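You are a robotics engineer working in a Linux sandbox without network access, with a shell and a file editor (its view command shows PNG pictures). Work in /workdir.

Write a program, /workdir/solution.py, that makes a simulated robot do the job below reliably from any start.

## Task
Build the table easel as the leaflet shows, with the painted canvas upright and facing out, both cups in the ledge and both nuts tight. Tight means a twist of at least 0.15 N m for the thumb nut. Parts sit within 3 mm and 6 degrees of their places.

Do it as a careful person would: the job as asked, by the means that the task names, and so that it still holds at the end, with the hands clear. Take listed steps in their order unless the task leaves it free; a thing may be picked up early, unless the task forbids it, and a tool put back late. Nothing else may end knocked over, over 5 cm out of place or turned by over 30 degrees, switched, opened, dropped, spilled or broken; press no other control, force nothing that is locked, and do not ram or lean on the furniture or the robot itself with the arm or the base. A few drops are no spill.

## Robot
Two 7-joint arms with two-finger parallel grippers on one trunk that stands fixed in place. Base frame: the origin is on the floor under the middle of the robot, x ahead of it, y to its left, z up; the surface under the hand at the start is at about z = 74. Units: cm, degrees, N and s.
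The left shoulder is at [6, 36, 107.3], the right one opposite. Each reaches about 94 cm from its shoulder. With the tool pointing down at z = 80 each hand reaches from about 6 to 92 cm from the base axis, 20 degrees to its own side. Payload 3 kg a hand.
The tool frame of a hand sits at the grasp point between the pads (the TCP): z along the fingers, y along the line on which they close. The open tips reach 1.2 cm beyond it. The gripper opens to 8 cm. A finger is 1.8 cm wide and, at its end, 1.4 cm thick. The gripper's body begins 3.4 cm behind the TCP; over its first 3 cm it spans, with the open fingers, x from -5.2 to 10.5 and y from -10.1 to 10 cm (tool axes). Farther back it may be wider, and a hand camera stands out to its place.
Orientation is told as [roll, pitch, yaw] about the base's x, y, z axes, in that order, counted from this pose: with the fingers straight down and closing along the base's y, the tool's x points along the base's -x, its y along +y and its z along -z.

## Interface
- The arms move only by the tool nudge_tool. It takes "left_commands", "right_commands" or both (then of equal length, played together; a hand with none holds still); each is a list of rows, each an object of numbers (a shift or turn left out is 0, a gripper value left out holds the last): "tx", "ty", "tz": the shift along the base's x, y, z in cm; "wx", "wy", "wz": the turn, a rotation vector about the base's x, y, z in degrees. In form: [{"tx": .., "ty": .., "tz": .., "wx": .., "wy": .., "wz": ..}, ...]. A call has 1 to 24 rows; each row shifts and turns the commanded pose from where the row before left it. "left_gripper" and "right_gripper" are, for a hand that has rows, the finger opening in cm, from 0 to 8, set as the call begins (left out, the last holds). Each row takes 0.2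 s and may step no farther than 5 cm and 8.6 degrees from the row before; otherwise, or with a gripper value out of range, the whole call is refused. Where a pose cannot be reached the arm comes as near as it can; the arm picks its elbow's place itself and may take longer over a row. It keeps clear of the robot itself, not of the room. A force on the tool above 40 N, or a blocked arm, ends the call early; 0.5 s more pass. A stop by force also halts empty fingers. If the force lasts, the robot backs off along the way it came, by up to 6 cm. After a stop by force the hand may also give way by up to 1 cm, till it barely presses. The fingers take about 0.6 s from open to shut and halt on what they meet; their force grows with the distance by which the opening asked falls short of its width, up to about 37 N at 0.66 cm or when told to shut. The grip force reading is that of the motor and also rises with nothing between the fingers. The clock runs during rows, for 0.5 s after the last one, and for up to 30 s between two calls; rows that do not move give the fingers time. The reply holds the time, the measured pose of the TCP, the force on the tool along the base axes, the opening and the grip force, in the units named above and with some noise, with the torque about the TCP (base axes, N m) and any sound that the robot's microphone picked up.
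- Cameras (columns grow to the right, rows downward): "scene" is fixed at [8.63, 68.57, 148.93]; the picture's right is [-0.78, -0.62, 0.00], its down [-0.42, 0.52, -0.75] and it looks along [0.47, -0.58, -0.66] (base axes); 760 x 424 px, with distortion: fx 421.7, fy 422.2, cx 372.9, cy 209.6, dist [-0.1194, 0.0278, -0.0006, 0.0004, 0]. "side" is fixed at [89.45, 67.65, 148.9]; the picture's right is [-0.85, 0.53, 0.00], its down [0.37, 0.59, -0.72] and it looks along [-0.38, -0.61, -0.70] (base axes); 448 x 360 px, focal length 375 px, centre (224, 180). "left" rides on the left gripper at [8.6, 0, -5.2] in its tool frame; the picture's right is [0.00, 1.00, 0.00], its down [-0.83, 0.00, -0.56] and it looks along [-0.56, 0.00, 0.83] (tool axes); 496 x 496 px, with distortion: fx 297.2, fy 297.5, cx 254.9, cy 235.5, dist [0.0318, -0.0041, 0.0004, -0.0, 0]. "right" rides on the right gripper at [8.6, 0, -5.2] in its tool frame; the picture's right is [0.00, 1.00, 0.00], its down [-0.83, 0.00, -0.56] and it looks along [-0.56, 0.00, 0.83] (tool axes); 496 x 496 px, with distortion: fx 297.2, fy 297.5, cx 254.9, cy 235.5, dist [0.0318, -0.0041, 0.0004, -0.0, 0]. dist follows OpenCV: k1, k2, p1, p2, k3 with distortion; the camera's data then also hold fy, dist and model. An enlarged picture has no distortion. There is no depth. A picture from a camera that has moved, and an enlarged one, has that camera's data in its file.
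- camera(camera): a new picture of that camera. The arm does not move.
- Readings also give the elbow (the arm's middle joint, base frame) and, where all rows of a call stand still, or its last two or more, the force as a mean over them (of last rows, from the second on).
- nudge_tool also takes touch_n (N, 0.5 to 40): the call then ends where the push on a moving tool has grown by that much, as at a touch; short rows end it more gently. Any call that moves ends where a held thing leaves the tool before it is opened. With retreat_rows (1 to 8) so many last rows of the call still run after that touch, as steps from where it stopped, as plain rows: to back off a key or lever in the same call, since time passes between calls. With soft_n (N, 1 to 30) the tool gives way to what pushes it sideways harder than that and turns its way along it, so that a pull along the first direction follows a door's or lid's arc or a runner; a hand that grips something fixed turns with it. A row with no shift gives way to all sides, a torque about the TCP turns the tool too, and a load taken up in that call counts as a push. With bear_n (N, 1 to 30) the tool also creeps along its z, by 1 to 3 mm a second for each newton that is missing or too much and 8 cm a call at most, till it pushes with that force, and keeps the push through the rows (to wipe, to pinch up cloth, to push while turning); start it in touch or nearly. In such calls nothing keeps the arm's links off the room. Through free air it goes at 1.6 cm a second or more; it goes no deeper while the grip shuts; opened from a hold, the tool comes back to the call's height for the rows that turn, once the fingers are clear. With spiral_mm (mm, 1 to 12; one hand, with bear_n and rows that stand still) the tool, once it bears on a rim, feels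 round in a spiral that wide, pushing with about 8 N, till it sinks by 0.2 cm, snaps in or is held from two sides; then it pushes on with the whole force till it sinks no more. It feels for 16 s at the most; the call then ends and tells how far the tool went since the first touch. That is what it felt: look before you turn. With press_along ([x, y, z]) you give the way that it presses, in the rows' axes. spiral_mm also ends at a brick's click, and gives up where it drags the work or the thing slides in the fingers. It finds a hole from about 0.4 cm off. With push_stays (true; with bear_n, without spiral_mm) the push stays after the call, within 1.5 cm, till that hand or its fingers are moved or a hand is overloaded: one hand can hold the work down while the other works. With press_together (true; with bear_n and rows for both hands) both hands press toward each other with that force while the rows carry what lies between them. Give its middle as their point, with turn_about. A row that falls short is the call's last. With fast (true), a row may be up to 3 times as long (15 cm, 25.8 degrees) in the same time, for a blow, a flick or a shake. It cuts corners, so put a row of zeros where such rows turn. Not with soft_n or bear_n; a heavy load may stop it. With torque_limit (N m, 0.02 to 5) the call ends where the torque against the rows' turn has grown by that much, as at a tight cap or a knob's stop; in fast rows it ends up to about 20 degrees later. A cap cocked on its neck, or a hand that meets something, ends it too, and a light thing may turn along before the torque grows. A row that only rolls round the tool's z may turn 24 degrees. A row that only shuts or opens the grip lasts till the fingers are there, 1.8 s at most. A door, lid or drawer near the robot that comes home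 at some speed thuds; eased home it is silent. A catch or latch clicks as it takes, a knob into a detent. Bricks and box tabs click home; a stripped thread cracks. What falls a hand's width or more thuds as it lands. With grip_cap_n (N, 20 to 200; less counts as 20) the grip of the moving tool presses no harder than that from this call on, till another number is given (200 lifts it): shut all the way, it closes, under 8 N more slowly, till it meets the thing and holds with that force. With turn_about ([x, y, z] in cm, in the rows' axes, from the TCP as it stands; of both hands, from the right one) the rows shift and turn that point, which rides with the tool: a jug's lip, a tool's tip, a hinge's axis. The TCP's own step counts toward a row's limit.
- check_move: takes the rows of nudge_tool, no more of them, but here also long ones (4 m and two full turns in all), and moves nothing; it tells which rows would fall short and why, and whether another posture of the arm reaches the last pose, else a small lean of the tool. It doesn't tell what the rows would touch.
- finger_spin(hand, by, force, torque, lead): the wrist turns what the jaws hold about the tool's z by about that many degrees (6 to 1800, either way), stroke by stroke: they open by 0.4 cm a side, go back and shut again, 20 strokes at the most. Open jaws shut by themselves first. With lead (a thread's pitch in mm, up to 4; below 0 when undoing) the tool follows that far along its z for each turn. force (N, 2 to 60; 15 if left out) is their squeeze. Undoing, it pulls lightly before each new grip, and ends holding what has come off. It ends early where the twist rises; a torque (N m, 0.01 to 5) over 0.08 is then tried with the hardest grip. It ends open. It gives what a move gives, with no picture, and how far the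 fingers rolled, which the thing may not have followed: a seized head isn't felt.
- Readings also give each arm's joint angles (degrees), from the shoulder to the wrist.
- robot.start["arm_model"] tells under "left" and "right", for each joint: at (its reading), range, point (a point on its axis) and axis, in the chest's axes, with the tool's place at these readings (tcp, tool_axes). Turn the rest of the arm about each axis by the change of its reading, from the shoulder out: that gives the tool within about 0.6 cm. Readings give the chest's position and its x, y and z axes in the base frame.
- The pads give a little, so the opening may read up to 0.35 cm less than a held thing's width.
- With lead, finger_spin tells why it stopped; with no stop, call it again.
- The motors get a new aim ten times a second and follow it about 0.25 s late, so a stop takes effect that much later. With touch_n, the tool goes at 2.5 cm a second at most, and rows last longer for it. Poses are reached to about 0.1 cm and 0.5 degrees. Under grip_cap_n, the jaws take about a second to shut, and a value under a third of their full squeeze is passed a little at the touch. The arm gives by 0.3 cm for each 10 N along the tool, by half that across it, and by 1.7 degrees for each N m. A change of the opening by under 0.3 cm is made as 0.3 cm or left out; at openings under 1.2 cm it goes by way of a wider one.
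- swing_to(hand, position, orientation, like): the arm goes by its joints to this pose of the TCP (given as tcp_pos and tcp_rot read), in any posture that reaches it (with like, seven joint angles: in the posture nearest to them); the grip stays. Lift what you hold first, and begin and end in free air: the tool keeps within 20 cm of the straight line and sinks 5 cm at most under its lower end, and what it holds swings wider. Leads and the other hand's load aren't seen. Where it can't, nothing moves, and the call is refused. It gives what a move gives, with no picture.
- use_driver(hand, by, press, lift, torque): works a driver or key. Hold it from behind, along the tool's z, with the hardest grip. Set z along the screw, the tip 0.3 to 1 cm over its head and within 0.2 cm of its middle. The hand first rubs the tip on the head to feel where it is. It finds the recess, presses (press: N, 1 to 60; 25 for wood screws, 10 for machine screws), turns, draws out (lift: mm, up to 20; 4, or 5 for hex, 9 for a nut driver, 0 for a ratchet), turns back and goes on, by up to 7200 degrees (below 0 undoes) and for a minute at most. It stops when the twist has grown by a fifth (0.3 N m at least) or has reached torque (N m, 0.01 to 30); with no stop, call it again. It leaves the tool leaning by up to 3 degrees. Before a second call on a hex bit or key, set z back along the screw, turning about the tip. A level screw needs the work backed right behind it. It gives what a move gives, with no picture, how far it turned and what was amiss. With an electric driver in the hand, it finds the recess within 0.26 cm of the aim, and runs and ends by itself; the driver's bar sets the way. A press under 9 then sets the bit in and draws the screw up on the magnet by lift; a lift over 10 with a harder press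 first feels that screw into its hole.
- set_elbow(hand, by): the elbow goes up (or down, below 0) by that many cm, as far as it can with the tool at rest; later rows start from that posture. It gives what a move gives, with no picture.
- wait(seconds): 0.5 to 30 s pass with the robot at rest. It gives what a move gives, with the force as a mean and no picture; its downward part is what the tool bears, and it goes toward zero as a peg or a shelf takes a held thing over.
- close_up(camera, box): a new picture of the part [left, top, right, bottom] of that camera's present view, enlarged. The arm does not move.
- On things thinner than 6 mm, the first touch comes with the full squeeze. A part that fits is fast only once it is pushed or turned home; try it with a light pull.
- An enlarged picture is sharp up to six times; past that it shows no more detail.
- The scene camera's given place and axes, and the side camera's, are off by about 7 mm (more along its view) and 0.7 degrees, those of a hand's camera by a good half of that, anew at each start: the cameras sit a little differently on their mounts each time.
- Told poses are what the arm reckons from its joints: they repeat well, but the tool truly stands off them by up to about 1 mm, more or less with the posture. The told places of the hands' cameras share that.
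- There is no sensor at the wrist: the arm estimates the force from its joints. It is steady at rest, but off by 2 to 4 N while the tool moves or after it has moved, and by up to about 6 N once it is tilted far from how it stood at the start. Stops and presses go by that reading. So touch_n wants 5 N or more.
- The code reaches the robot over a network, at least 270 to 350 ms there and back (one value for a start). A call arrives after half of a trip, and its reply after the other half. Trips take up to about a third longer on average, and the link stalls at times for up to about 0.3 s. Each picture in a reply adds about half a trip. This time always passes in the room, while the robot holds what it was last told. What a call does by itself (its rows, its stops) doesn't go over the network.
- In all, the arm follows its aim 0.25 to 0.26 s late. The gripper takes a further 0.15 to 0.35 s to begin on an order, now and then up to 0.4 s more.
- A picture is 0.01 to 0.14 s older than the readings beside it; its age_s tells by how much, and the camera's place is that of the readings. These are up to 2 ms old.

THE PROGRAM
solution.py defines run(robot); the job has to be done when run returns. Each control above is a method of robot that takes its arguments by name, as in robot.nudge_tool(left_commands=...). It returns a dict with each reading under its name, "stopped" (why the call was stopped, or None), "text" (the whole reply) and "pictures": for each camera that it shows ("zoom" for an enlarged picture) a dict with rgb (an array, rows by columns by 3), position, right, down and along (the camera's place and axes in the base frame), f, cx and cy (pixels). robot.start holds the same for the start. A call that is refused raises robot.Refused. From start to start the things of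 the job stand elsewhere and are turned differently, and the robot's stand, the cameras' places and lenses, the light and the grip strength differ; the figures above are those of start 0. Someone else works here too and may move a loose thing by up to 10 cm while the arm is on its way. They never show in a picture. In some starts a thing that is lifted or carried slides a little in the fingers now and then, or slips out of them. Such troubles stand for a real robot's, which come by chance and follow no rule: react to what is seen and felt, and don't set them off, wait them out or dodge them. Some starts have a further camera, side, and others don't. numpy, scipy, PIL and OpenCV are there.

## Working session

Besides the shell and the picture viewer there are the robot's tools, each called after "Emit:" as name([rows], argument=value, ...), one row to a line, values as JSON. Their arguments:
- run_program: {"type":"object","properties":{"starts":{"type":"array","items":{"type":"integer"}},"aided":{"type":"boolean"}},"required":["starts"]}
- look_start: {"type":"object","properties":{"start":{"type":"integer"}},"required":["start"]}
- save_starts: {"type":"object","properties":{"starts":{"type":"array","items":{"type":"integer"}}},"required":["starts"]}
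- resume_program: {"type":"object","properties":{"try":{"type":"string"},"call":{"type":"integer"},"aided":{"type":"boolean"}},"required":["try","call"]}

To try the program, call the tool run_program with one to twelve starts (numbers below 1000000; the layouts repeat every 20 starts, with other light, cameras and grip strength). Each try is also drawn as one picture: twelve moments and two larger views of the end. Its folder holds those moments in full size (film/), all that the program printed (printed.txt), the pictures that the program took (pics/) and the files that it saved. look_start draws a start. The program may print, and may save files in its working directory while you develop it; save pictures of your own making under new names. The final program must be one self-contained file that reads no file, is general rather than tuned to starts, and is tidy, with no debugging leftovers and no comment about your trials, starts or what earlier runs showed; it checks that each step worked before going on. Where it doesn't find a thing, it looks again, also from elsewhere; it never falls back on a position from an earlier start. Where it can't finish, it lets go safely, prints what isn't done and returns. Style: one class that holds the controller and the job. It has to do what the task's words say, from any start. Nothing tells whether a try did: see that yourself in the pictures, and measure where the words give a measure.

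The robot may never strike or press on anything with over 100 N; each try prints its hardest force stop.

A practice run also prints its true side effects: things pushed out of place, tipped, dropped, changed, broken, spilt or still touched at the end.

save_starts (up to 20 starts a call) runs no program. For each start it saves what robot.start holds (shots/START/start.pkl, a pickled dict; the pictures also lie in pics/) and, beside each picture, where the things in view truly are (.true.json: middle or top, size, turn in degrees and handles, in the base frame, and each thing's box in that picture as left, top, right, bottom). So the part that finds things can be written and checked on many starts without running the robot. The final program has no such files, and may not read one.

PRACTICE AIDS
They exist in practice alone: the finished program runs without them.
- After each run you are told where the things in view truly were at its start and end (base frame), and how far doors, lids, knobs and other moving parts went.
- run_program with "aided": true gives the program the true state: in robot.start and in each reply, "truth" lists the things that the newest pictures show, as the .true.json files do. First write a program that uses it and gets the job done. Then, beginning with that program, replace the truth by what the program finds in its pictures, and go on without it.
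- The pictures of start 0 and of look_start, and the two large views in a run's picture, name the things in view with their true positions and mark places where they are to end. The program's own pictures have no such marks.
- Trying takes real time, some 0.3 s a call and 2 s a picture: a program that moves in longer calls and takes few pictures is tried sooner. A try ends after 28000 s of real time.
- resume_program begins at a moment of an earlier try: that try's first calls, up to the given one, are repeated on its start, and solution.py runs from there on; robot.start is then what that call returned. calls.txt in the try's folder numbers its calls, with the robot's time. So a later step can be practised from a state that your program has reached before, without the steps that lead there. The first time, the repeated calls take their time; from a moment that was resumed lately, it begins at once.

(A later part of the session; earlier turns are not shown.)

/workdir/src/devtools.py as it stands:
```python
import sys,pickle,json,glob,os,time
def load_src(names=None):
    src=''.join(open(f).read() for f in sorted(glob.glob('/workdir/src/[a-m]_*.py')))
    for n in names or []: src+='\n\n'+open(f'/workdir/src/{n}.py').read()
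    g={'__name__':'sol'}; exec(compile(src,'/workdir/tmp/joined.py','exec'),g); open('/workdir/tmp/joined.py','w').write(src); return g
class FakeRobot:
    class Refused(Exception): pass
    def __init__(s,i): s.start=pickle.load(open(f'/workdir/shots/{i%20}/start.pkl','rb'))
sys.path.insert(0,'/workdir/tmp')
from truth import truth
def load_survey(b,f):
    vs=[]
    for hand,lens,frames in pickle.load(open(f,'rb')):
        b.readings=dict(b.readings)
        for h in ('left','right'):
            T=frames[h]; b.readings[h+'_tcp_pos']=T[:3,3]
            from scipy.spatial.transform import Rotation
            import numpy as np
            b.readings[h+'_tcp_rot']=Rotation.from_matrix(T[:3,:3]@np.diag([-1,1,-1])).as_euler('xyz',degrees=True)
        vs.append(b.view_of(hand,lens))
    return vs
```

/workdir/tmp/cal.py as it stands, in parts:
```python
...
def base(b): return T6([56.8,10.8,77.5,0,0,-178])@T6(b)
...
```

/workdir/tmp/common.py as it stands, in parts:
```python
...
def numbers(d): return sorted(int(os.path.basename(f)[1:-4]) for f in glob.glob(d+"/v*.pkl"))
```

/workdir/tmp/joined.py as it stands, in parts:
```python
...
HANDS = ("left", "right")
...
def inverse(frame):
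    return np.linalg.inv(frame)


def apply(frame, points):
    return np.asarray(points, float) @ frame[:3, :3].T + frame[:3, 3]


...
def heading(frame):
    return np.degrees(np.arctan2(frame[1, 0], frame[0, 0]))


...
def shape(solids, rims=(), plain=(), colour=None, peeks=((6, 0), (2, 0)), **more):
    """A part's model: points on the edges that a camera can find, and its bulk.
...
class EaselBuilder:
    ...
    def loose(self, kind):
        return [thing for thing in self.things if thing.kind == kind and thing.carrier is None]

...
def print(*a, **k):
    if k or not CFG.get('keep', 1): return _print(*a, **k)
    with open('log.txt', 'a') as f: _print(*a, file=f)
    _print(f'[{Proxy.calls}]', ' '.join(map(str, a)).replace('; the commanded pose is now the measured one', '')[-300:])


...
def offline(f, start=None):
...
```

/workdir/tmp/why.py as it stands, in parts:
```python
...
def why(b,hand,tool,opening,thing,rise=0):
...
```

```bash
cd /workdir && cat src/x_dev.py src/x_run1.py tmp/common.py tmp/ed.py; ls tmp/*.py; ls; ls runs 2>/dev/null | head -30
```

```text
import json, pickle, time, os, traceback
np.set_printoptions(precision=2, suppress=True, linewidth=170)
CFG = json.load(open('/workdir/tmp/dev.json'))




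_print = print
def print(*a, **k):
    if k or not CFG.get('keep', 1): return _print(*a, **k)
    with open('log.txt', 'a') as f: _print(*a, file=f)
    _print(f'[{Proxy.calls}]', ' '.join(map(str, a)).replace('; the commanded pose is now the measured one', '')[-300:])


class Proxy:
    calls = 0
    def __init__(s, robot, n=0):
        s.robot = robot; s.n = n; s.start = robot.start; s.Refused = robot.Refused; s.truth = robot.start.get('truth')
    def __getattr__(s, name):
        f = getattr(s.robot, name)
        def call(**k):
            s.n += 1; Proxy.calls = s.n
            r = f(**k)
            s.last = r
            return r
        return call


class Dev(EaselBuilder):
    verbose = CFG.get('verbose', 1)
    def log(self, *a):
        if self.verbose:
            with open('log.txt' if CFG.get('keep', 1) else '/dev/stdout', 'a') as f: print(f'[{self.robot.n}]', *a, file=f)
    def view_of(self, hand, picture):
        v = super().view_of(hand, picture); v.n = self.robot.n
        v.state = pickle.dumps(self.state())
        if CFG.get('keep', 1): pickle.dump((hand, picture, v.state), open(f'v{v.n:03d}.pkl', 'wb'))
        return v
    def state(self):
        things = [{k: v for k, v in vars(t).items() if k != 'shape' or t.kind == 'cloth'} for t in self.things]
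        d = {k: v for k, v in vars(self).items() if k not in ('robot', 'locate', 'troubles', 'things', 'base', 'board', 'lens', 'readings', 'body_points', 'finger_points', 'part_points', 'table')}
        return dict(d=d, things=things, n=self.robot.n, table=None if self.table is None else np.packbits(self.table),
                    readings={k: v for k, v in self.readings.items() if k not in ('pictures', 'truth')})
    def restore(self, st):
        vars(self).update(st['d']); self.readings = st['readings']
        self.table = None if st['table'] is None else np.unpackbits(st['table'])[:GRID_SIZE[0] * GRID_SIZE[1]].reshape(GRID_SIZE)
        self.things = [Record(**{'shape': SHAPES.get(t['kind']), 'seat': None, **t}) for t in st['things']]
        for t in self.things:
            if t.seat is not None: t.seat = min((s for k, s in STEPS), key=lambda s: abs(s - t.seat).sum())
        if self.things and 'calibrated' not in st['d']: self.calibrated = set(HANDS)
        self.base = next((t for t in self.things if t.kind == 'base'), None)
        self.board = next((t for t in self.things if t.kind == 'board'), None)
    def checkpoint(self, name):
        pickle.dump((self.state(), {h: dict(self.lens[h]) for h in HANDS}), open(f'state_{name}.pkl', 'wb'))
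        self.log(f'== {name} cpu {time.process_time():.0f}')
    def fit(self, thing, views, slack, *a, **k):
        r = super().fit(thing, views, slack, *a, **k)
        if any(thing is t for t in self.things) or thing.kind == 'stud':
            sh = apply(r.place, thing.shape.middle) - apply(thing.place, thing.shape.middle); tu = difference(thing.place, r.place)[1]
            if self.verbose > 1 or min(r.supports) < 0.5:
                self.log(f'  fit {thing.kind}@{thing.carrier} v{getattr(views[-1], "n", 0)} sup', np.array(r.supports), 'n=%d' % r.found, 'd', sh, tu.round(1), 'sd', r.doubt[:3] if r.found else '')
            if r.found and CFG.get('keep', 1):
                v = views[-1]; f = f'o{v.n:03d}.png'
                im = cv2.imread(f) if os.path.exists(f) else cv2.resize(v.lens['rgb'][:, :, ::-1], None, fx=1.5, fy=1.5)
                for u in r.marks[-1].pixels: cv2.circle(im, tuple(np.rint((u + .5) * 1.5 - .5).astype(int).tolist()), 1, (255, 0, 0) if thing.carrier in HANDS else (0, 0, 255), -1)
                cv2.imwrite(f, im)
        return r
    def act(self, control, **a):
        s = super().act(control, **a)
        hand = a.get('hand') or ('left' if 'left_commands' in a else 'right')
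        opts = {k: v for k, v in a.items() if not k.endswith('commands')}
        if s or (self.verbose > 1 and (set(opts) & {'bear_n', 'touch_n', 'by'})):
            self.log(' ', control, hand, opts, '->', s, 'F', self.readings[hand + '_wrist_force'], 'at', self.tool(hand)[:3, 3], 'op', self.opening(hand))
        if ('spiral_mm' in a or control == 'finger_spin') and self.verbose > 1 or 'thud' in self.readings['text'] or 'click' in self.readings['text']:
            self.log('   text:', [l for l in self.readings['text'].split('\n') if not l.startswith(('left_', 'right_', 'chest', 'clock'))])
        return s
    def can_follow(self, hand, path):
        ok = super().can_follow(hand, path)
        if not ok: self.log('  cannot follow', hand, 'to', path[-1][:3, 3].round(), 'top %.0f' % max(p[2, 3] for p in path), getattr(self.robot, 'last', {}).get('text', '')[:200])
        return ok
    def shortfall(self, *a):
        r = super().shortfall(*a)
        if self.verbose > 1: self.log('  shortfall %.2f' % r)
        return r
    def take(self, hand, thing, hold):
        t = self.where(thing) @ hold.frame
        self.log('take', thing.kind, hand, 'at', t[:3, 3].round(1), 'z', t[:3, 2], 'x', t[:3, 0])
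        return super().take(hand, thing, hold)
    def free_hands(self):
        self.troubles = getattr(self, 'troubles', 0) + 1
        self.log('free_hands')
        if self.troubles > CFG.get('tries', 99): raise SystemError('dev: enough')
        return super().free_hands()
    def inspect(self, thing):
        n = self.robot.n; keep = self.locate; out = []
        def spy(t, *a, **k):
            keep(t, *a, **k)
            if t is thing: out.append(difference(t.seat, t.place))
        self.locate = spy
        try: return super().inspect(thing)
        finally:
            del self.locate
            self.log('inspect', thing.kind, *[f'{s} {t.round(1)}' for s, t in out])
    def show(self):
        self.log('; '.join(f'{t.kind} {apply(self.where(t), t.shape.middle).round(1)}' for t in self.things if t.carrier != 'base'))


def make(robot):
    if 'arm_model' in robot.start and not CFG.get('state'):
        return Dev(Proxy(robot))
    st, lens = pickle.load(open(CFG['state'], 'rb'))
    p = Proxy(robot, st['n'])
    p.start = {**st['readings'], 'pictures': lens}
    b = Dev(p); b.restore(st)
    for t in b.things:
        if t.carrier == 'base' and t.kind in ('rail', 'canvas'): t.place = dict(STEPS)[t.kind]
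    return b


def offline(f, start=None):
    st = pickle.load(open(f, 'rb'))
    st = st[0] if len(st) == 2 else pickle.loads(st[2])
    i = int(f.split('_start')[1].split('/')[0])
    class R: Refused = Exception
    R.start = pickle.load(open(f'/workdir/shots/{i % 20}/start.pkl', 'rb'))
    if os.path.exists(os.path.dirname(f) + '/start.pkl'): R.start = pickle.load(open(os.path.dirname(f) + '/start.pkl', 'rb'))
    b = Dev(Proxy(R)); b.restore({**st, 'd': {**st['d']}})
    CFG['keep'] = 0
    return b
def run(robot):
    b = make(robot)
    first = CFG.get('first', -2)
    if first <= -2: pickle.dump(robot.start, open('start.pkl', 'wb'))
    try:
        if CFG.get('survey'): b.look_round((0, 0, 0)); b.show()
        if first <= -2:
            assert b.persist(b.find_parts)
            if b.verbose: b.show()
            b.checkpoint('-1')
        if first <= -1 < CFG.get('last', 99):
            assert b.persist(b.position_base); b.checkpoint('0')
        for i, (kind, seat) in enumerate(STEPS):
            if first <= i < CFG.get('last', 99):
                assert b.persist(b.do_step, kind, seat); b.checkpoint(str(i + 1))
        b.troubles = 0; b.free_hands(); print('FINISHED')
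    except (RuntimeError, SystemError, AssertionError):
        print(traceback.format_exc()[-200:])
import sys; sys.path.insert(0,'/workdir/src')
from devtools import *
G=load_src(['x_dev']); globals().update(G)
def getview(b,d,n):
    keep=b.state()
    hand,pic,st=pickle.load(open(f'{d}/v{n:03d}.pkl','rb')); b.restore(pickle.loads(st)); v=EaselBuilder.view_of(b,hand,pic); v.n=n
    b.restore(keep); return v
def numbers(d): return sorted(int(os.path.basename(f)[1:-4]) for f in glob.glob(d+"/v*.pkl"))
def sub(p,*pairs):
    p='/workdir/src/'+p+'.py'
    s=open(p).read()
    for a,b in zip(pairs[::2],pairs[1::2]):
        assert a in s,(p,a)
        s=s.replace(a,b)
    open(p,'w').write(s)
def cut(p,start,end,new):
    p='/workdir/src/'+p+'.py'
    s=open(p).read()
    a=s.index(start); b=s.index(end,a) if end else len(s)
    open(p,'w').write(s[:a]+new+s[b:])
tmp/cal.py
tmp/chk.py
tmp/common.py
tmp/cupb.py
tmp/cupfit.py
tmp/cupm.py
tmp/e.py
tmp/ed.py
tmp/geo.py
tmp/joined.py
tmp/lib.py
tmp/meas.py
tmp/mont.py
tmp/plan.py
tmp/q.py
tmp/sim.py
tmp/t1.py
tmp/t10.py
tmp/t11.py
tmp/t12.py
tmp/t13.py
tmp/t14.py
tmp/t15.py
tmp/t16.py
tmp/t2.py
tmp/t3.py
tmp/t4.py
tmp/t5.py
tmp/t6.py
tmp/t7.py
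tmp/t8.py
tmp/t9.py
tmp/trace.py
tmp/truth.py
tmp/v1.py
tmp/views.py
tmp/why.py
log.txt
pics
runs
shots
solution.py
src
start0
tmp
015_start10
026_start0
026_start11
026_start12
026_start13
026_start19
026_start3
030_start0
031_start101
031_start102
031_start103
031_start104
031_start105
031_start106
032_start107
032_start108
032_start109
032_start112
032_start114
032_start115
032_start116
032_start117
032_start118
033_start110
033_start111
033_start112
033_start113
033_start116
033_start119
034_start122
```

```bash
cd /workdir && cat tmp/log.sh tmp/views.py tmp/why.py tmp/t2.py tmp/trace.py; for s in 122 127 129 132 136; do echo "=== $s"; grep -v '^\[[0-9]*\]   fit\|cannot follow' runs/034_start$s/log.txt | cut -c1-170 | grep -v "take \|== \|inspect" | head -40; done
```

```text
#!/bin/bash
# log.sh RUN [grep pattern]
f=$(ls -d /workdir/runs/$1* | tail -1)/log.txt
sed 's/stopped in row.*as the tool got/TOUCH/; s/  */ /g; s/\[ /[/g' $f | grep -E "${2:-.}" | cut -c1-${3:-220}
# views.py RUN cols n1 n2 ... : montage of views (overlay if there is one)
import sys,glob,pickle,os,cv2,numpy as np
d=sorted(glob.glob(f'/workdir/runs/{sys.argv[1]}*'))[-1]; cols=int(sys.argv[2]); ims=[]; S=min(560,1680//cols)
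for n in sys.argv[3:]:
    f=f'{d}/o{int(n):03d}.png'
    im=cv2.imread(f) if os.path.exists(f) else pickle.load(open(f'{d}/v{int(n):03d}.pkl','rb'))[1]['rgb'][:,:,::-1]
    im=cv2.resize(np.ascontiguousarray(im[::-1,::-1]),(S,S),interpolation=cv2.INTER_AREA); cv2.putText(im,n,(3,14),0,.5,(0,0,255)); ims.append(im)
while len(ims)%cols: ims.append(ims[0]*0)
cv2.imwrite('/workdir/tmp/a.png',np.vstack([np.hstack(ims[i:i+cols]) for i in range(0,len(ims),cols)]))
from common import *
def why(b,hand,tool,opening,thing,rise=0):
    points=b.hand_points(opening); bodies=b.obstacles([thing])
    swept = np.concatenate([apply(tool, points - back * Z) for back in (0, 2, 5, BACK_OFF)]+ [apply(tool, points) + up * Z for up in np.arange(2, rise + 4, 2)])
    c={}
    for x in bodies:
        r=b.clearance(swept,[x],0)
        if r<.7: c[x.owner.kind]=round(float(min(r,c.get(x.owner.kind,9))),2)
    g=swept[:,2].min()-74
    if g<0.3: c['table']=round(float(g),2)
    q=b.posture(hand,tool)
    print('  ',hand,'z',tool[:3,2],'x',tool[:3,0],c,None if q is None else q.round(),'%.2f %.2f %.2f'%(b.strain(hand,[tool]),b.strain(hand,[tool],bodies),b.effort(hand,tool,opening,bodies,rise)))
from sim import *
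from why import why
L,seed,step=map(int,sys.argv[1:4])
b=simulate(L,seed,stop=step); kind,seat=STEPS[step]
th=b.loose(kind)[0]; print(th.place.round(2)); print('base',b.base.place[:3,3],[(t.kind,apply(t.place,t.shape.middle).round()) for t in b.things if t.carrier is None])
for hand in HANDS:
    for h in th.shape.grasps+th.shape.lifts:
        if (th.place@h.frame)[2,2]<-.5: why(b,hand,th.place@h.frame,h.width+1.6,th)
# trace.py RUN kind n0 n1 : in-hand / place of a thing at each view
from common import *
d=sorted(glob.glob(f'/workdir/runs/{sys.argv[1]}*'))[-1]
for n in numbers(d):
    if int(sys.argv[3])<=n<=int(sys.argv[4]):
        hand,pic,st=pickle.load(open(f'{d}/v{n:03d}.pkl','rb')); st=pickle.loads(st)
        base=[t for t in st['things'] if t['kind']=='base'][0]
        out=[f"{t['carrier']} {t['place'][:3,3]} {Rotation.from_matrix(t['place'][:3,:3]).as_rotvec(degrees=True).round(1)}" for t in st['things'] if t['kind']==sys.argv[2] and (t['carrier'] in HANDS or len(sys.argv)>5)]
        print(n,hand,np.array(st['readings'][hand+'_tcp_pos']),'base',base['place'][:3,3],'%.1f'%heading(base['place']),*out)
=== 122
[74] board [62.9 16.9 74.4]; leaflet [95.3 25.  87.2]; canvas [74.3 -5.  82.3]; base [64.9 16.9 76.2]; ledge [71.5 44.5 75.8]; rail [66.2 -4.6 75.8]; upright [56.1 42.6 7
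[89]   nudge_tool right {'touch_n': 5} -> stopped in row 5 (right hand): the force on the tool changed by as much as was asked; the commanded pose now lies on the row's l
[106]   nudge_tool right {'touch_n': 5} -> stopped in row 6 (right hand): the force on the tool changed by as much as was asked; the commanded pose now lies on the row's 
[125]   nudge_tool left {'touch_n': 5} -> stopped in row 7 (left hand): the force on the tool changed by as much as was asked; the commanded pose now lies on the row's li
[173]   nudge_tool right {'touch_n': 8} -> stopped in row 6 (right hand): the force on the tool changed by as much as was asked; the commanded pose now lies on the row's 
Trouble: the stretcher is not in its seat.
[188] free_hands
[237]   nudge_tool right {'touch_n': 8} -> stopped in row 5 (right hand): the force on the tool changed by as much as was asked; the commanded pose now lies on the row's 
[241]   nudge_tool right {'touch_n': 8} -> stopped in row 3 (right hand): the force on the tool changed by as much as was asked; the commanded pose now lies on the row's 
[245]   nudge_tool right {'touch_n': 8} -> stopped in row 3 (right hand): the force on the tool changed by as much as was asked; the commanded pose now lies on the row's 
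[263]   nudge_tool right {'touch_n': 8} -> stopped in row 5 (right hand): the force on the tool changed by as much as was asked; the commanded pose now lies on the row's 
[267]   nudge_tool right {'touch_n': 8} -> stopped in row 4 (right hand): the force on the tool changed by as much as was asked; the commanded pose now lies on the row's 
[271]   nudge_tool right {'touch_n': 8} -> stopped in row 4 (right hand): the force on the tool changed by as much as was asked; the commanded pose now lies on the row's 
[289]   nudge_tool right {'touch_n': 8} -> stopped in row 5 (right hand): the force on the tool changed by as much as was asked; the commanded pose now lies on the row's 
[293]   nudge_tool right {'touch_n': 8} -> stopped in row 3 (right hand): the force on the tool changed by as much as was asked; the commanded pose now lies on the row's 
[297]   nudge_tool right {'touch_n': 8} -> stopped in row 3 (right hand): the force on the tool changed by as much as was asked; the commanded pose now lies on the row's 
Trouble: the stretcher did not go in.
[301] free_hands
Trouble: there is no place to put the stretcher down.
[302] free_hands
Trouble: there is no place to put the stretcher down.
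[303] free_hands
Trouble: there is no place to put the stretcher down.
[304] free_hands
Trouble: there is no place to put the stretcher down.
[305] free_hands
Trouble: there is no place to put the stretcher down.
eback (most recent call last):
  File "solution.py", line 1894, in run
    assert b.persist(b.do_step, kind, seat); b.checkpoint(str(i + 1))
           ~~~~~~~~~^^^^^^^^^^^^^^^^^^^^^^^
AssertionError

=== 127
Trouble: the views of the base disagree.
[39] free_hands
[111] board [58.1 16.7 74.4]; leaflet [93.1 13.  87.2]; canvas [70.1 -5.  82.3]; base [47.8 17.3 76.2]; ledge [70.3 45.7 75.8]; rail [61.8 -4.7 75.8]; upright [45.6 41.9 
[127]   nudge_tool right {'touch_n': 5} -> stopped in row 6 (right hand): the force on the tool changed by as much as was asked; the commanded pose now lies on the row's 
[144]   nudge_tool right {'touch_n': 5} -> stopped in row 6 (right hand): the force on the tool changed by as much as was asked; the commanded pose now lies on the row's 
[228]   nudge_tool left {'touch_n': 8} -> stopped in row 13 (left hand): the force on the tool changed by as much as was asked; the commanded pose now lies on the row's l
[307]   nudge_tool right {'touch_n': 8} -> stopped in row 9 (right hand): the force on the tool changed by as much as was asked; the commanded pose now lies on the row's 
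[410]   nudge_tool left {'touch_n': 8} -> stopped in row 10 (left hand): the force on the tool changed by as much as was asked; the commanded pose now lies on the row's l
[461]   nudge_tool left {'touch_n': 8} -> stopped in row 9 (left hand): the force on the tool changed by as much as was asked; the commanded pose now lies on the row's li
[504]   nudge_tool left {'touch_n': 6} -> stopped in row 5 (left hand): the force on the tool changed by as much as was asked; the commanded pose now lies on the row's li
[626]   finger_spin right {'hand': 'right', 'by': 900, 'lead': 1, 'force': 20, 'torque': 0.23} -> the twist at the wrist rose to the torque asked for F [1.4, -0.5, 1.0] a
[631]   finger_spin right {'hand': 'right', 'by': 900, 'lead': 1, 'force': 20, 'torque': 0.23} -> the twist at the wrist rose to the torque asked for F [0.2, 1.5, 1.7] at
[651]   nudge_tool right {'touch_n': 5} -> stopped in row 6 (right hand): the force on the tool changed by as much as was asked; the commanded pose now lies on the row's 
Trouble: the stud is not where it was expected.
[671] free_hands
[677]   nudge_tool left {'touch_n': 5} -> stopped in row 7 (left hand): the force on the tool changed by as much as was asked; the commanded pose now lies on the row's li
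Trouble: the stud is not where it was expected.
[718] free_hands
[724]   nudge_tool left {'touch_n': 5} -> stopped in row 6 (left hand): the force on the tool changed by as much as was asked; the commanded pose now lies on the row's li
[800]   finger_spin left {'hand': 'left', 'by': 900, 'lead': 1, 'force': 20, 'torque': 0.23} -> the twist at the wrist rose to the torque asked for F [3.1, -2.2, 1.0] at 
[805]   finger_spin left {'hand': 'left', 'by': 900, 'lead': 1, 'force': 20, 'torque': 0.23} -> the twist at the wrist rose to the torque asked for F [2.3, -0.2, 0.5] at 
[838]   nudge_tool right {'touch_n': 6} -> stopped in row 7 (right hand): the force on the tool changed by as much as was asked; the commanded pose now lies on the row's 
Trouble: the cup is not in its seat.
[888] free_hands
Trouble: the cup is not in its seat.
[952] free_hands
Trouble: the cup is not in its seat.
[1019] free_hands
[1072]   nudge_tool left {'touch_n': 6} -> stopped in row 5 (left hand): the force on the tool changed by as much as was asked; the commanded pose now lies on the row's l
[1075]   nudge_tool left {'touch_n': 6} -> stopped in row 3 (left hand): the force on the tool changed by as much as was asked; the commanded pose now lies on the row's l
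Trouble: the cup is not in its seat.
[1093] free_hands
Trouble: the cup is not in its seat.
[1160] free_hands
Trouble: the cup is not in its seat.
[1227] free_hands
840, in free_hands
    if self.troubles > CFG.get('tries', 99): raise SystemError('dev: enough')
                                             ^^^^^^^^^^^^^^^^^^^^^^^^^^^^^^^^
SystemError: dev: enough
=== 129
[70] board [50.1 21.7 74.4]; leaflet [84.3 10.  87.2]; canvas [61.4 -0.5 82.3]; base [52.  21.7 76.2]; ledge [64.7 52.1 75.9]; rail [53.2  0.1 75.8]; upright [38.4 47.4 7
[85]   nudge_tool right {'touch_n': 5} -> stopped in row 7 (right hand): the force on the tool changed by as much as was asked; the commanded pose now lies on the row's l
[102]   nudge_tool right {'touch_n': 5} -> stopped in row 7 (right hand): the force on the tool changed by as much as was asked; the commanded pose now lies on the row's 
[187]   nudge_tool left {'touch_n': 8} -> stopped in row 12 (left hand): the force on the tool changed by as much as was asked; the commanded pose now lies on the row's l
[206]   nudge_tool left {} -> stopped in row 4 (left hand): the held thing left the tool; the commanded pose is now the measured one F [-0.4, 1.0, -0.7] at [41.39 47.14 8
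Trouble: the left hand did not arrive (stopped in row 4 (left hand): the held thing left the tool; the commanded pose is now the measured one).
[206] free_hands
[259]   nudge_tool left {'touch_n': 8} -> stopped in row 13 (left hand): the force on the tool changed by as much as was asked; the commanded pose now lies on the row's l
[416]   nudge_tool left {'touch_n': 8} -> stopped in row 10 (left hand): the force on the tool changed by as much as was asked; the commanded pose now lies on the row's l
[436]   nudge_tool left {'touch_n': 5} -> stopped in row 6 (left hand): the force on the tool changed by as much as was asked; the commanded pose now lies on the row's li
[485]   nudge_tool left {'touch_n': 8} -> stopped in row 9 (left hand): the force on the tool changed by as much as was asked; the commanded pose now lies on the row's li
[506]   nudge_tool left {'touch_n': 5} -> stopped in row 6 (left hand): the force on the tool changed by as much as was asked; the commanded pose now lies on the row's li
[562]   nudge_tool right {} -> stopped in row 4 (right hand): the held thing left the tool; the commanded pose is now the measured one F [-2.7, -1.8, 0.0] at [61.38 -1.94
Trouble: the right hand was stopped (stopped in row 4 (right hand): the held thing left the tool; the commanded pose is now the measured one).
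[562] free_hands
[696]   finger_spin right {'hand': 'right', 'by': 900, 'lead': 1, 'force': 20, 'torque': 0.23} -> the twist at the wrist rose to the torque asked for F [-0.6, -1.6, 0.0] 
[701]   finger_spin right {'hand': 'right', 'by': 900, 'lead': 1, 'force': 20, 'torque': 0.23} -> the twist at the wrist rose to the torque asked for F [-1.6, 0.6, 1.3] a
Trouble: the nut is not where it was expected.
[714] free_hands
Trouble: a part can't be moved to where it is needed.
[738] free_hands
Trouble: a part can't be moved to where it is needed.
[760] free_hands
Trouble: a part can't be moved to where it is needed.
[782] free_hands
Trouble: a part can't be moved to where it is needed.
[804] free_hands
Trouble: a part can't be moved to where it is needed.
[826] free_hands
Trouble: a part can't be moved to where it is needed.
eback (most recent call last):
  File "solution.py", line 1894, in run
    assert b.persist(b.do_step, kind, seat); b.checkpoint(str(i + 1))
           ~~~~~~~~~^^^^^^^^^^^^^^^^^^^^^^^
AssertionError

=== 132
[79] board [48.5 17.8 74.4]; leaflet [85.8  3.3 87.2]; canvas [60.1 -4.2 82.3]; base [44.5 17.6 76.2]; ledge [64.9 34.  75.6]; rail [51.9 -3.7 75.8]; upright [41.5 43.4 7
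[94]   nudge_tool left {'touch_n': 5} -> stopped in row 7 (left hand): the force on the tool changed by as much as was asked; the commanded pose now lies on the row's lin
[115]   nudge_tool right {'touch_n': 5} -> stopped in row 6 (right hand): the force on the tool changed by as much as was asked; the commanded pose now lies on the row's 
[166]   nudge_tool right {'touch_n': 8} -> stopped in row 6 (right hand): the force on the tool changed by as much as was asked; the commanded pose now lies on the row's 
[167]   nudge_tool right {'bear_n': 12, 'spiral_mm': 4, 'press_along': [0, 0, -1]} -> stopped in row 4 (right hand): it sank and bears again, or is held from two sides; t
[201]   nudge_tool left {'touch_n': 8} -> stopped in row 13 (left hand): the force on the tool changed by as much as was asked; the commanded pose now lies on the row's l
[284]   nudge_tool right {'touch_n': 8} -> stopped in row 6 (right hand): the force on the tool changed by as much as was asked; the commanded pose now lies on the row's 
[406]   nudge_tool left {'touch_n': 5} -> stopped in row 7 (left hand): the force on the tool changed by as much as was asked; the commanded pose now lies on the row's li
[455]   nudge_tool left {'touch_n': 8} -> stopped in row 9 (left hand): the force on the tool changed by as much as was asked; the commanded pose now lies on the row's li
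[496]   nudge_tool left {'touch_n': 6} -> stopped in row 5 (left hand): the force on the tool changed by as much as was asked; the commanded pose now lies on the row's li
[623]   finger_spin right {'hand': 'right', 'by': 900, 'lead': 1, 'force': 20, 'torque': 0.23} -> the twist at the wrist rose to the torque asked for F [-2.1, 1.0, -0.6] 
[633]   finger_spin right {'hand': 'right', 'by': 900, 'lead': 1, 'force': 20, 'torque': 0.23} -> the twist at the wrist rose to the torque asked for F [-0.6, 1.7, 0.3] a
[653]   nudge_tool left {} -> stopped in row 22 (left hand): the held thing left the tool; the commanded pose is now the measured one F [-3.7, -0.7, -2.5] at [ 47.42   4.
[653]    text: ["left joints allow a turn about the tool's z of: [130.0, -230.0]", 'heard: thud', 'stopped in row 22 (left hand): the held thing left the tool; the comman
Trouble: the left hand did not arrive (stopped in row 22 (left hand): the held thing left the tool; the commanded pose is now the measured one).
[653] free_hands
Trouble: a part can't be moved to where it is needed.
[675] free_hands
Trouble: a part can't be moved to where it is needed.
[697] free_hands
Trouble: a part can't be moved to where it is needed.
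[719] free_hands
Trouble: a part can't be moved to where it is needed.
[741] free_hands
Trouble: a part can't be moved to where it is needed.
[763] free_hands
Trouble: a part can't be moved to where it is needed.
eback (most recent call last):
  File "solution.py", line 1894, in run
    assert b.persist(b.do_step, kind, seat); b.checkpoint(str(i + 1))
           ~~~~~~~~~^^^^^^^^^^^^^^^^^^^^^^^
AssertionError

=== 136
[72] board [51.3 19.3 74.4]; leaflet [90.   5.  87.2]; canvas [63.7 -2.2 82.4]; base [53.4 19.5 76.3]; ledge [66.7 46.3 75.8]; rail [55.5 -2.1 75.8]; upright [38.4 44.5 7
[87]   nudge_tool left {'touch_n': 5} -> stopped in row 6 (left hand): the force on the tool changed by as much as was asked; the commanded pose now lies on the row's lin
[106]   nudge_tool right {'touch_n': 5} -> stopped in row 6 (right hand): the force on the tool changed by as much as was asked; the commanded pose now lies on the row's 
[123]   nudge_tool right {'touch_n': 5} -> stopped in row 7 (right hand): the force on the tool changed by as much as was asked; the commanded pose now lies on the row's 
[174]   nudge_tool right {'touch_n': 8} -> stopped in row 11 (right hand): the force on the tool changed by as much as was asked; the commanded pose now lies on the row's
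Trouble: the upright is not where it was expected.
[217] free_hands
Trouble: the right hand did not arrive (out of reach).
[327] free_hands
[334]   nudge_tool right {'touch_n': 5} -> stopped in row 6 (right hand): the force on the tool changed by as much as was asked; the commanded pose now lies on the row's 
[384]   nudge_tool right {'touch_n': 8} -> stopped in row 10 (right hand): the force on the tool changed by as much as was asked; the commanded pose now lies on the row's
Trouble: the brace is not where it was expected.
[413] free_hands
[424]   nudge_tool left {'touch_n': 5} -> stopped in row 5 (left hand): the force on the tool changed by as much as was asked; the commanded pose now lies on the row's li
[546]   nudge_tool left {'touch_n': 8} -> stopped in row 9 (left hand): the force on the tool changed by as much as was asked; the commanded pose now lies on the row's li
[766]   finger_spin right {'hand': 'right', 'by': 900, 'lead': 1, 'force': 20, 'torque': 0.23} -> the twist at the wrist rose to the torque asked for F [1.0, 0.2, -0.8] a
[771]   finger_spin right {'hand': 'right', 'by': 900, 'lead': 1, 'force': 20, 'torque': 0.23} -> the twist at the wrist rose to the torque asked for F [0.8, -0.2, 0.5] a
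[828]   finger_spin left {'hand': 'left', 'by': 900, 'lead': 1, 'force': 20, 'torque': 0.23} -> the twist at the wrist rose to the torque asked for F [-0.3, 0.9, -1.0] at
[833]   finger_spin left {'hand': 'left', 'by': 900, 'lead': 1, 'force': 20, 'torque': 0.23} -> the twist at the wrist rose to the torque asked for F [1.0, 0.9, -1.9] at 
[891]   nudge_tool left {'touch_n': 5} -> stopped in row 5 (left hand): the force on the tool changed by as much as was asked; the commanded pose now lies on the row's li
Trouble: the cup is not where it was expected.
[899] free_hands
[962] free_hands
FINISHED
```

```bash
cd /workdir && cat tmp/sim.py
```

```text
# planner-level simulation: sim.py [seed] layouts...
from common import *
import re
STATES={}
for f in sorted(glob.glob('/workdir/runs/*/state_-1.pkl')):
    STATES[int(re.search(r'_start(\d+)',f).group(1))%20]=f
class Sim(EaselBuilder):
    restore=Dev.restore
    notes=None
    def note(s,*a): s.notes.append(' '.join(map(str,a)))
    def set_tool(s,hand,T):
        s.readings[hand+'_tcp_pos']=T[:3,3].copy()
        s.readings[hand+'_tcp_rot']=Rotation.from_matrix(T[:3,:3]@np.diag([-1,1,-1])).as_euler('xyz',degrees=True)
    def follow(s,hand,path,step=0,grip=None,rest=0,**o):
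        if grip is not None: s.readings[hand+'_opening']=min(8,grip) if grip else s.width
        if len(path): s.set_tool(hand,path[-1])
        s.calls+=1
    def act(s,control,**a):
        if control=='swing_to': s.set_tool(a['hand'],pose(a['position'],a['orientation'])@TOOL_DOWN)
        if control=='finger_spin':
            th=s.held(a['hand'])
            return 'torque'
    def can_follow(s,hand,path): return True
    def snap(s,*a,**k): return None
    def locate(s,*a,**k): pass
    def check_hold(s,hand): pass
    def find_seat(s,kind,seat,*a): return seat
    def inspect(s,thing): thing.place=thing.seat
    def take(s,hand,thing,hold):
        s.width=hold.width; t=s.where(thing)@hold.frame
        s.note(hand[0].upper()+('h' if thing.carrier else '')+':'+thing.kind[:3]) 
        super().take(hand,thing,hold)
    def set_down(s,hand,place):
        s.note('down'); super().set_down(hand,place)
    def way_cost(s): pass
def load(L):
    o=offline(STATES[L]); b=Sim(o.robot); b.restore(o.state()); b.notes=[]; b.calls=0
    b.bias={h:np.eye(4) for h in HANDS}
    T=truth(L)
    for name,kind,up in (('dipper cup','cup',Z),('upright','upright',Y)):
        for t in T:
            if t['name']==name and b.missing(kind) and all(length(apply(u.place,u.shape.middle)[:2]-t['centre'][:2])>2 for u in b.loose(kind)):
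                c=np.array([*t['centre'][:2],0.]); c[2]=b.surface_under(c)
                b.add_thing(kind,b.resting(SHAPES[kind],up,183 if kind=='upright' else 0,c))
    return b
def disturb(b,rng,thing,anyrest):
    for _ in range(50):
        c=apply(thing.place,thing.shape.middle); a=rng.uniform(0,6.28); r=rng.uniform(3,10)
        spot=c+r*np.array([np.cos(a),np.sin(a),0]); spot[2]=b.surface_under(spot)
        up=thing.shape.rests[rng.integers(len(thing.shape.rests))] if anyrest else max(thing.shape.rests,key=lambda ax:thing.place[2,:3]@ax)
        yaw=heading(pose(turn=swing(thing.place[:3,:3]@up,Z))@thing.place@inverse(b.resting(thing.shape,up,0)))
        pl=b.resting(thing.shape,up,rng.uniform(0,360) if anyrest else yaw+rng.uniform(-30,30),spot)
        pts=apply(pl,b.part_points[thing.kind])
        pl=shifted(pl,(max(b.surface_under(p) for p in apply(pl,thing.shape.corners))-spot[2])*Z)
        if b.clearance(pts,b.obstacles([thing,b.board]),0)>(0.3 if anyrest else 1) and (np.abs(apply(inverse(b.board.place),spot))[:2]<(42,19)).all():
            thing.place=pl; return
def simulate(L,seed=0,stop=None):
    b=load(L); rng=np.random.default_rng(seed*100+L); t0=time.process_time(); bad=0; worst=0
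    for n,(name,f,a) in enumerate([('base',b.position_base,())]+[(k,b.do_step,(k,s)) for k,s in STEPS]):
        if seed and name!='canvas' and b.loose(name):
            r=rng.random()
            if r<.5: disturb(b,rng,b.loose(name)[0],r<.25)
        if stop==n-1: return b
        t1=time.process_time()
        try: f(*a); b.note('|')
        except RuntimeError as e:
            b.note(f'\n   !!{n-1} {name}: {e}',[(apply(t.place,t.shape.middle).round(1),t.place[2,:3].round(1)) for t in b.loose(name)],'\n'); bad+=1
            for h in HANDS:
                if b.held(h): b.held(h).carrier=None; t=None
                b.set_tool(h,pose((58,58*SIDE[h],112),20*SIDE[h]*Z)@TOOL_DOWN)
            if name=='base': b.base.place=b.site()
            elif not b.seated(a[1]):
                t=b.loose(name)[0]; t.carrier='base'; t.place=t.seat=a[1]
        worst=max(worst,time.process_time()-t1)
    print(f'L{L} s{seed} bad={bad} {time.process_time()-t0:.0f}s max {worst:.0f}s',' '.join(b.notes) if bad or os.environ.get('V') else 'downs=%d'%b.notes.count('down'),flush=True)
if __name__=='__main__':
    for L in map(int,sys.argv[2:]): simulate(L,int(sys.argv[1]))
```

```bash
cd /workdir && export OMP_NUM_THREADS=1 && cat > tmp/t1.py <<'E'
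from common import *
from why import why
for run,n in (('034_start129',780),('034_start132',720)):
    d='/workdir/runs/'+run
    ns=[k for k in numbers(d) if k>n]
    b=offline(f'{d}/v{ns[0]:03d}.pkl')
    th=b.loose('nut')[0]
    print(run,th.place.round(2)[:3],'base',b.base.place[:3,3],heading(b.base.place),[(t.kind,apply(t.place,t.shape.middle).round()) for t in b.things if t.carrier is None])
    print(inverse(b.base.place)@th.place[:,3])
    for hand in HANDS:
        for h in th.shape.grasps+th.shape.lifts:
            if (th.place@h.frame)[2,2]<-.5: why(b,hand,th.place@h.frame,h.width+1.6,th)
E
python3 tmp/t1.py
```

```text
034_start129 [[ 1.   -0.01 -0.   52.17]
 [ 0.01  1.   -0.    8.44]
 [ 0.    0.    1.   74.83]] base [52.24 24.72 74.89] -90.99049860034867 [('board', array([50., 22., 74.])), ('leaflet', array([84., 10., 87.])), ('base', array([52., 25., 76.])), ('cloth', array([ 48., -38.,  76.])), ('cloth', array([ 77., -36.,  76.])), ('holder', array([61., -1., 75.])), ('cup', array([ 58., -15.,  77.])), ('cup', array([46., -5., 77.])), ('nut', array([52.,  8., 75.]))]
[16.28  0.21  0.06  1.  ]
   left z [ 0.  0. -1.] x [1.   0.01 0.  ] {'board': 0.21, 'ledge': -0.85, 'rail': -0.73, 'upright': -0.81, 'brace': -0.7, 'nut': -0.17, 'canvas': -0.65} [  31.   32.   -0.  128.   -0.   21. -149.] 0.28 inf inf
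   left z [ 0.  0. -1.] x [0.86 0.51 0.  ] {'board': 0.21, 'ledge': -0.86, 'rail': -0.76, 'brace': -0.26, 'canvas': -0.32} [  31.   32.   -0.  128.   -0.   21. -119.] 0.28 inf inf
   left z [ 0.  0. -1.] x [0.49 0.87 0.  ] {'board': 0.21, 'ledge': -0.83, 'brace': 0.31} [ 31.  32.  -0. 128.  -0.  21. -89.] 0.28 inf inf
   left z [ 0.  0. -1.] x [-0.01  1.    0.  ] {'board': 0.21, 'ledge': -0.88, 'upright': -0.65, 'brace': 0.02, 'canvas': -0.16} [ 31.  32.  -0. 128.  -0.  21. -59.] 0.28 inf inf
   left z [ 0.  0. -1.] x [-0.51  0.86  0.  ] {'board': 0.21, 'ledge': -0.88, 'brace': 0.49, 'canvas': 0.28} [ 31.  32.  -0. 128.  -0.  21. -29.] 0.28 inf inf
   left z [ 0.  0. -1.] x [-0.87  0.49 -0.  ] {'board': 0.21, 'ledge': -0.84, 'rail': 0.32, 'brace': -0.44} [ 31.  32.  -0. 128.  -0.  21.   1.] 0.28 inf inf
   left z [ 0.  0. -1.] x [-1.   -0.01 -0.  ] {'board': 0.21, 'ledge': -0.87, 'rail': -0.81, 'upright': -0.81, 'brace': -0.7, 'nut': -0.46, 'canvas': -0.8} [ 31.  32.  -0. 128.  -0.  21.  31.] 0.28 inf inf
   left z [ 0.  0. -1.] x [-0.86 -0.51 -0.  ] {'board': 0.21, 'ledge': -0.86, 'rail': -0.8, 'brace': -0.26, 'canvas': -0.37} [ 31.  32.  -0. 128.  -0.  21.  61.] 0.28 inf inf
   left z [ 0.  0. -1.] x [-0.49 -0.87 -0.  ] {'board': 0.21, 'ledge': -0.86} [ 31.  32.  -0. 128.  -0.  21.  91.] 0.33 inf inf
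   left z [ 0.  0. -1.] x [ 0.01 -1.   -0.  ] {'board': 0.21, 'ledge': -0.86} [ 46.  33. -13. 127.  19.  22. 108.] 0.87 inf inf
   left z [ 0.  0. -1.] x [ 0.51 -0.86 -0.  ] {'board': 0.21, 'ledge': -0.86} [  18.   32.   11.  127.  -16.   22. -197.] 0.81 inf inf
   left z [ 0.  0. -1.] x [ 0.87 -0.49  0.  ] {'board': 0.21, 'ledge': -0.73, 'rail': 0.31, 'brace': -0.44} [  31.   32.   -0.  128.   -0.   21. -179.] 0.30 inf inf
   right z [ 0.  0. -1.] x [1.   0.01 0.  ] {'board': 0.21, 'ledge': -0.85, 'rail': -0.73, 'upright': -0.81, 'brace': -0.7, 'nut': -0.17, 'canvas': -0.65} [  44.   43.    0.  104.    0.   33. -137.] 0.00 inf inf
   right z [ 0.  0. -1.] x [0.86 0.51 0.  ] {'board': 0.21, 'ledge': -0.86, 'rail': -0.76, 'brace': -0.26, 'canvas': -0.32} [  44.   43.    0.  104.    0.   33. -167.] 0.00 inf inf
   right z [ 0.  0. -1.] x [0.49 0.87 0.  ] {'board': 0.21, 'ledge': -0.83, 'brace': 0.31} [  39.   43.    5.  104.   -6.   33. -192.] 0.33 inf inf
   right z [ 0.  0. -1.] x [-0.01  1.    0.  ] {'board': 0.21, 'ledge': -0.88, 'upright': -0.65, 'brace': 0.02, 'canvas': -0.16} [ 69.  47. -26. 103.  33.  37. 113.] 0.95 inf inf
   right z [ 0.  0. -1.] x [-0.51  0.86  0.  ] {'board': 0.21, 'ledge': -0.88, 'brace': 0.49, 'canvas': 0.28} [ 47.  43.  -3. 104.   4.  33. 101.] 0.26 inf inf
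   right z [ 0.  0. -1.] x [-0.87  0.49 -0.  ] {'board': 0.21, 'ledge': -0.84, 'rail': 0.32, 'brace': -0.44} [ 44.  43.   0. 104.   0.  33.  73.] 0.00 inf inf
   right z [ 0.  0. -1.] x [-1.   -0.01 -0.  ] {'board': 0.21, 'ledge': -0.87, 'rail': -0.81, 'upright': -0.81, 'brace': -0.7, 'nut': -0.46, 'canvas': -0.8} [ 44.  43.   0. 104.   0.  33.  43.] 0.00 inf inf
   right z [ 0.  0. -1.] x [-0.86 -0.51 -0.  ] {'board': 0.21, 'ledge': -0.86, 'rail': -0.8, 'brace': -0.26, 'canvas': -0.37} [ 44.  43.   0. 104.   0.  33.  13.] 0.00 inf inf
   right z [ 0.  0. -1.] x [-0.49 -0.87 -0.  ] {'board': 0.21, 'ledge': -0.86} [ 44.  43.   0. 104.   0.  33. -17.] 0.00 inf inf
   right z [ 0.  0. -1.] x [ 0.01 -1.   -0.  ] {'board': 0.21, 'ledge': -0.86} [ 44.  43.   0. 104.   0.  33. -47.] 0.00 inf inf
   right z [ 0.  0. -1.] x [ 0.51 -0.86 -0.  ] {'board': 0.21, 'ledge': -0.86} [ 44.  43.   0. 104.   0.  33. -77.] 0.00 inf inf
   right z [ 0.  0. -1.] x [ 0.87 -0.49  0.  ] {'board': 0.21, 'ledge': -0.73, 'rail': 0.31, 'brace': -0.44} [  44.   43.    0.  104.    0.   33. -107.] 0.00 inf inf
034_start132 [[ 1.    0.01 -0.   47.09]
 [-0.01  1.   -0.    3.53]
 [ 0.    0.    1.   74.85]] base [51.73 20.94 74.87] -90.95803779079857 [('board', array([49., 18., 74.])), ('leaflet', array([86.,  3., 87.])), ('base', array([52., 21., 76.])), ('cloth', array([ 43., -44.,  76.])), ('cloth', array([ 72., -42.,  76.])), ('holder', array([60., -4., 75.])), ('cup', array([ 50., -16.,  77.])), ('cup', array([65.,  2., 76.])), ('nut', array([47.,  4., 75.]))]
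[17.48 -4.35  0.06  1.  ]
   left z [ 0.  0. -1.] x [ 1.   -0.01  0.  ] {'board': 0.23, 'canvas': -0.43, 'ledge': -0.86, 'rail': -0.26, 'brace': 0.43} [  38.   30.   -0.  130.   -0.   19. -142.] 0.37 inf inf
   left z [ 0.  0. -1.] x [0.87 0.49 0.  ] {'board': 0.23, 'ledge': -0.36, 'stretcher': 0.65} [  38.   30.   -0.  130.   -0.   19. -112.] 0.37 inf inf
   left z [ 0.  0. -1.] x [0.51 0.86 0.  ] {'board': 0.23, 'canvas': 0.66, 'ledge': -0.9, 'upright': 0.35} [ 38.  30.  -0. 130.  -0.  19. -82.] 0.37 inf inf
   left z [ 0.  0. -1.] x [0.01 1.   0.  ] {'board': 0.23, 'canvas': 0.05, 'ledge': -0.82} [ 38.  30.  -0. 130.  -0.  19. -52.] 0.37 inf inf
   left z [ 0.  0. -1.] x [-0.49  0.87 -0.  ] {'board': 0.23, 'ledge': -0.82} [ 38.  30.  -0. 130.  -0.  19. -22.] 0.37 inf inf
   left z [ 0.  0. -1.] x [-0.86  0.51 -0.  ] {'board': 0.23, 'canvas': 0.12, 'ledge': -0.88, 'rail': -0.79, 'upright': 0.3, 'nut': 0.33} [ 38.  30.  -0. 130.  -0.  19.   8.] 0.37 inf inf
   left z [ 0.  0. -1.] x [-1.    0.01 -0.  ] {'board': 0.23, 'canvas': -0.65, 'ledge': -0.86, 'rail': -0.8, 'brace': 0.43} [ 38.  30.  -0. 130.  -0.  19.  38.] 0.37 inf inf
   left z [ 0.  0. -1.] x [-0.87 -0.49 -0.  ] {'board': 0.23, 'ledge': -0.19, 'stretcher': 0.65} [ 38.  30.  -0. 130.  -0.  19.  68.] 0.37 inf inf
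   left z [ 0.  0. -1.] x [-0.51 -0.86 -0.  ] {'board': 0.23, 'ledge': -0.63} [ 38.  30.  -0. 130.  -0.  19.  98.] 0.53 inf inf
   left z [ 0.  0. -1.] x [-0.01 -1.   -0.  ] {'board': 0.23, 'ledge': -0.46} [ 58.  32. -17. 129.  25.  22. 110.] 1.07 inf inf
   left z [ 0.  0. -1.] x [ 0.49 -0.87  0.  ] {'board': 0.23, 'ledge': -0.73} [  30.   31.    7.  130.  -11.   20. -194.] 0.77 inf inf
   left z [ 0.  0. -1.] x [ 0.86 -0.51  0.  ] {'board': 0.23, 'canvas': 0.33, 'ledge': -0.88, 'rail': 0.06, 'upright': 0.55} [  38.   30.   -0.  130.   -0.   19. -172.] 0.37 inf inf
   right z [ 0.  0. -1.] x [ 1.   -0.01  0.  ] {'board': 0.23, 'canvas': -0.43, 'ledge': -0.86, 'rail': -0.26, 'brace': 0.43} [  44.   35.   -0.  121.   -0.   24. -136.] 0.11 inf inf
   right z [ 0.  0. -1.] x [0.87 0.49 0.  ] {'board': 0.23, 'ledge': -0.36, 'stretcher': 0.65} [  44.   35.   -0.  121.   -0.   24. -166.] 0.11 inf inf
   right z [ 0.  0. -1.] x [0.51 0.86 0.  ] {'board': 0.23, 'canvas': 0.66, 'ledge': -0.9, 'upright': 0.35} [  39.   35.    4.  121.   -6.   25. -192.] 0.40 inf inf
   right z [ 0.  0. -1.] x [0.01 1.   0.  ] {'board': 0.23, 'canvas': 0.05, 'ledge': -0.82} [ 69.  38. -23. 119.  31.  28. 113.] 1.00 inf inf
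   right z [ 0.  0. -1.] x [-0.49  0.87 -0.  ] {'board': 0.23, 'ledge': -0.82} [ 48.  35.  -4. 121.   5.  25. 101.] 0.38 inf inf
   right z [ 0.  0. -1.] x [-0.86  0.51 -0.  ] {'board': 0.23, 'canvas': 0.12, 'ledge': -0.88, 'rail': -0.79, 'upright': 0.3, 'nut': 0.33} [ 44.  35.  -0. 121.  -0.  24.  74.] 0.11 inf inf
   right z [ 0.  0. -1.] x [-1.    0.01 -0.  ] {'board': 0.23, 'canvas': -0.65, 'ledge': -0.86, 'rail': -0.8, 'brace': 0.43} [ 44.  35.  -0. 121.   0.  24.  44.] 0.11 inf inf
   right z [ 0.  0. -1.] x [-0.87 -0.49 -0.  ] {'board': 0.23, 'ledge': -0.19, 'stretcher': 0.65} [ 44.  35.  -0. 121.  -0.  24.  14.] 0.11 inf inf
   right z [ 0.  0. -1.] x [-0.51 -0.86 -0.  ] {'board': 0.23, 'ledge': -0.63} [ 44.  35.  -0. 121.  -0.  24. -16.] 0.11 inf inf
   right z [ 0.  0. -1.] x [-0.01 -1.   -0.  ] {'board': 0.23, 'ledge': -0.46} [ 44.  35.  -0. 121.  -0.  24. -46.] 0.11 inf inf
   right z [ 0.  0. -1.] x [ 0.49 -0.87  0.  ] {'board': 0.23, 'ledge': -0.73} [ 44.  35.  -0. 121.  -0.  24. -76.] 0.11 inf inf
   right z [ 0.  0. -1.] x [ 0.86 -0.51  0.  ] {'board': 0.23, 'canvas': 0.33, 'ledge': -0.88, 'rail': 0.06, 'upright': 0.55} [  44.   35.   -0.  121.   -0.   24. -106.] 0.11 inf inf
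```

```bash
cd /workdir && bash tmp/log.sh 034_start129 . 200 | sed -n '/\[696\]/,/\[760\]/p'; ls runs/034_start129 | grep -v "^[ov][0-9]"
```

```text
[696] finger_spin right {'hand': 'right', 'by': 900, 'lead': 1, 'force': 20, 'torque': 0.23} -> the twist at the wrist rose to the torque asked for F [-0.6, -1.6, 0.0] at [52.15 18.7 100.45] op 3.85
[697] fit nut@base v697 sup [0.31] n=42 d [0.11 0.03 0.06] [-0.1 -0.2 0. ] sd [0.01 0.01 0.01]
[701] finger_spin right {'hand': 'right', 'by': 900, 'lead': 1, 'force': 20, 'torque': 0.23} -> the twist at the wrist rose to the torque asked for F [-1.6, 0.6, 1.3] at [52.05 18.65 100.42] op 3.71
[705] inspect nut [-0.07 -0.01 0.17] [-0.4 -0.7 0.2]
[705] == 11 cpu 191
[708] take nut left at [45.9 5.8 76.3] z [0. 0. -1.] x [-0.87 -0.49 -0. ]
[714] fit nut@None v714 sup [0.86 0. ] n=119 d [-0. -0. 0.] [0. 0. -0.] sd [0.01 0. 0.02]
[714] fit nut@None v714 sup [0.86 0. ] n=119 d [-0. -0. 0.] [0. 0. -0.] sd [0.01 0. 0.02]
[714] fit nut@None v714 sup [0.86 0. ] n=119 d [-0. -0. 0.] [0. 0. -0.1] sd [0.01 0.01 0.02]
Trouble: the nut is not where it was expected.
[714] free_hands
Trouble: a part can't be moved to where it is needed.
[738] free_hands
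[760] fit nut@None v743 sup [1. 0.86 0. ] n=239 d [-0.02 0.06 -0.03] [-0.2 -0.2 -0.1] sd [0.03 0.03 0.05]
calls.txt
film
film.png
log.txt
pics
printed.txt
solution.py
start.pkl
state_-1.pkl
state_0.pkl
state_1.pkl
state_10.pkl
state_11.pkl
state_2.pkl
state_3.pkl
state_4.pkl
state_5.pkl
state_6.pkl
state_7.pkl
state_8.pkl
state_9.pkl
```

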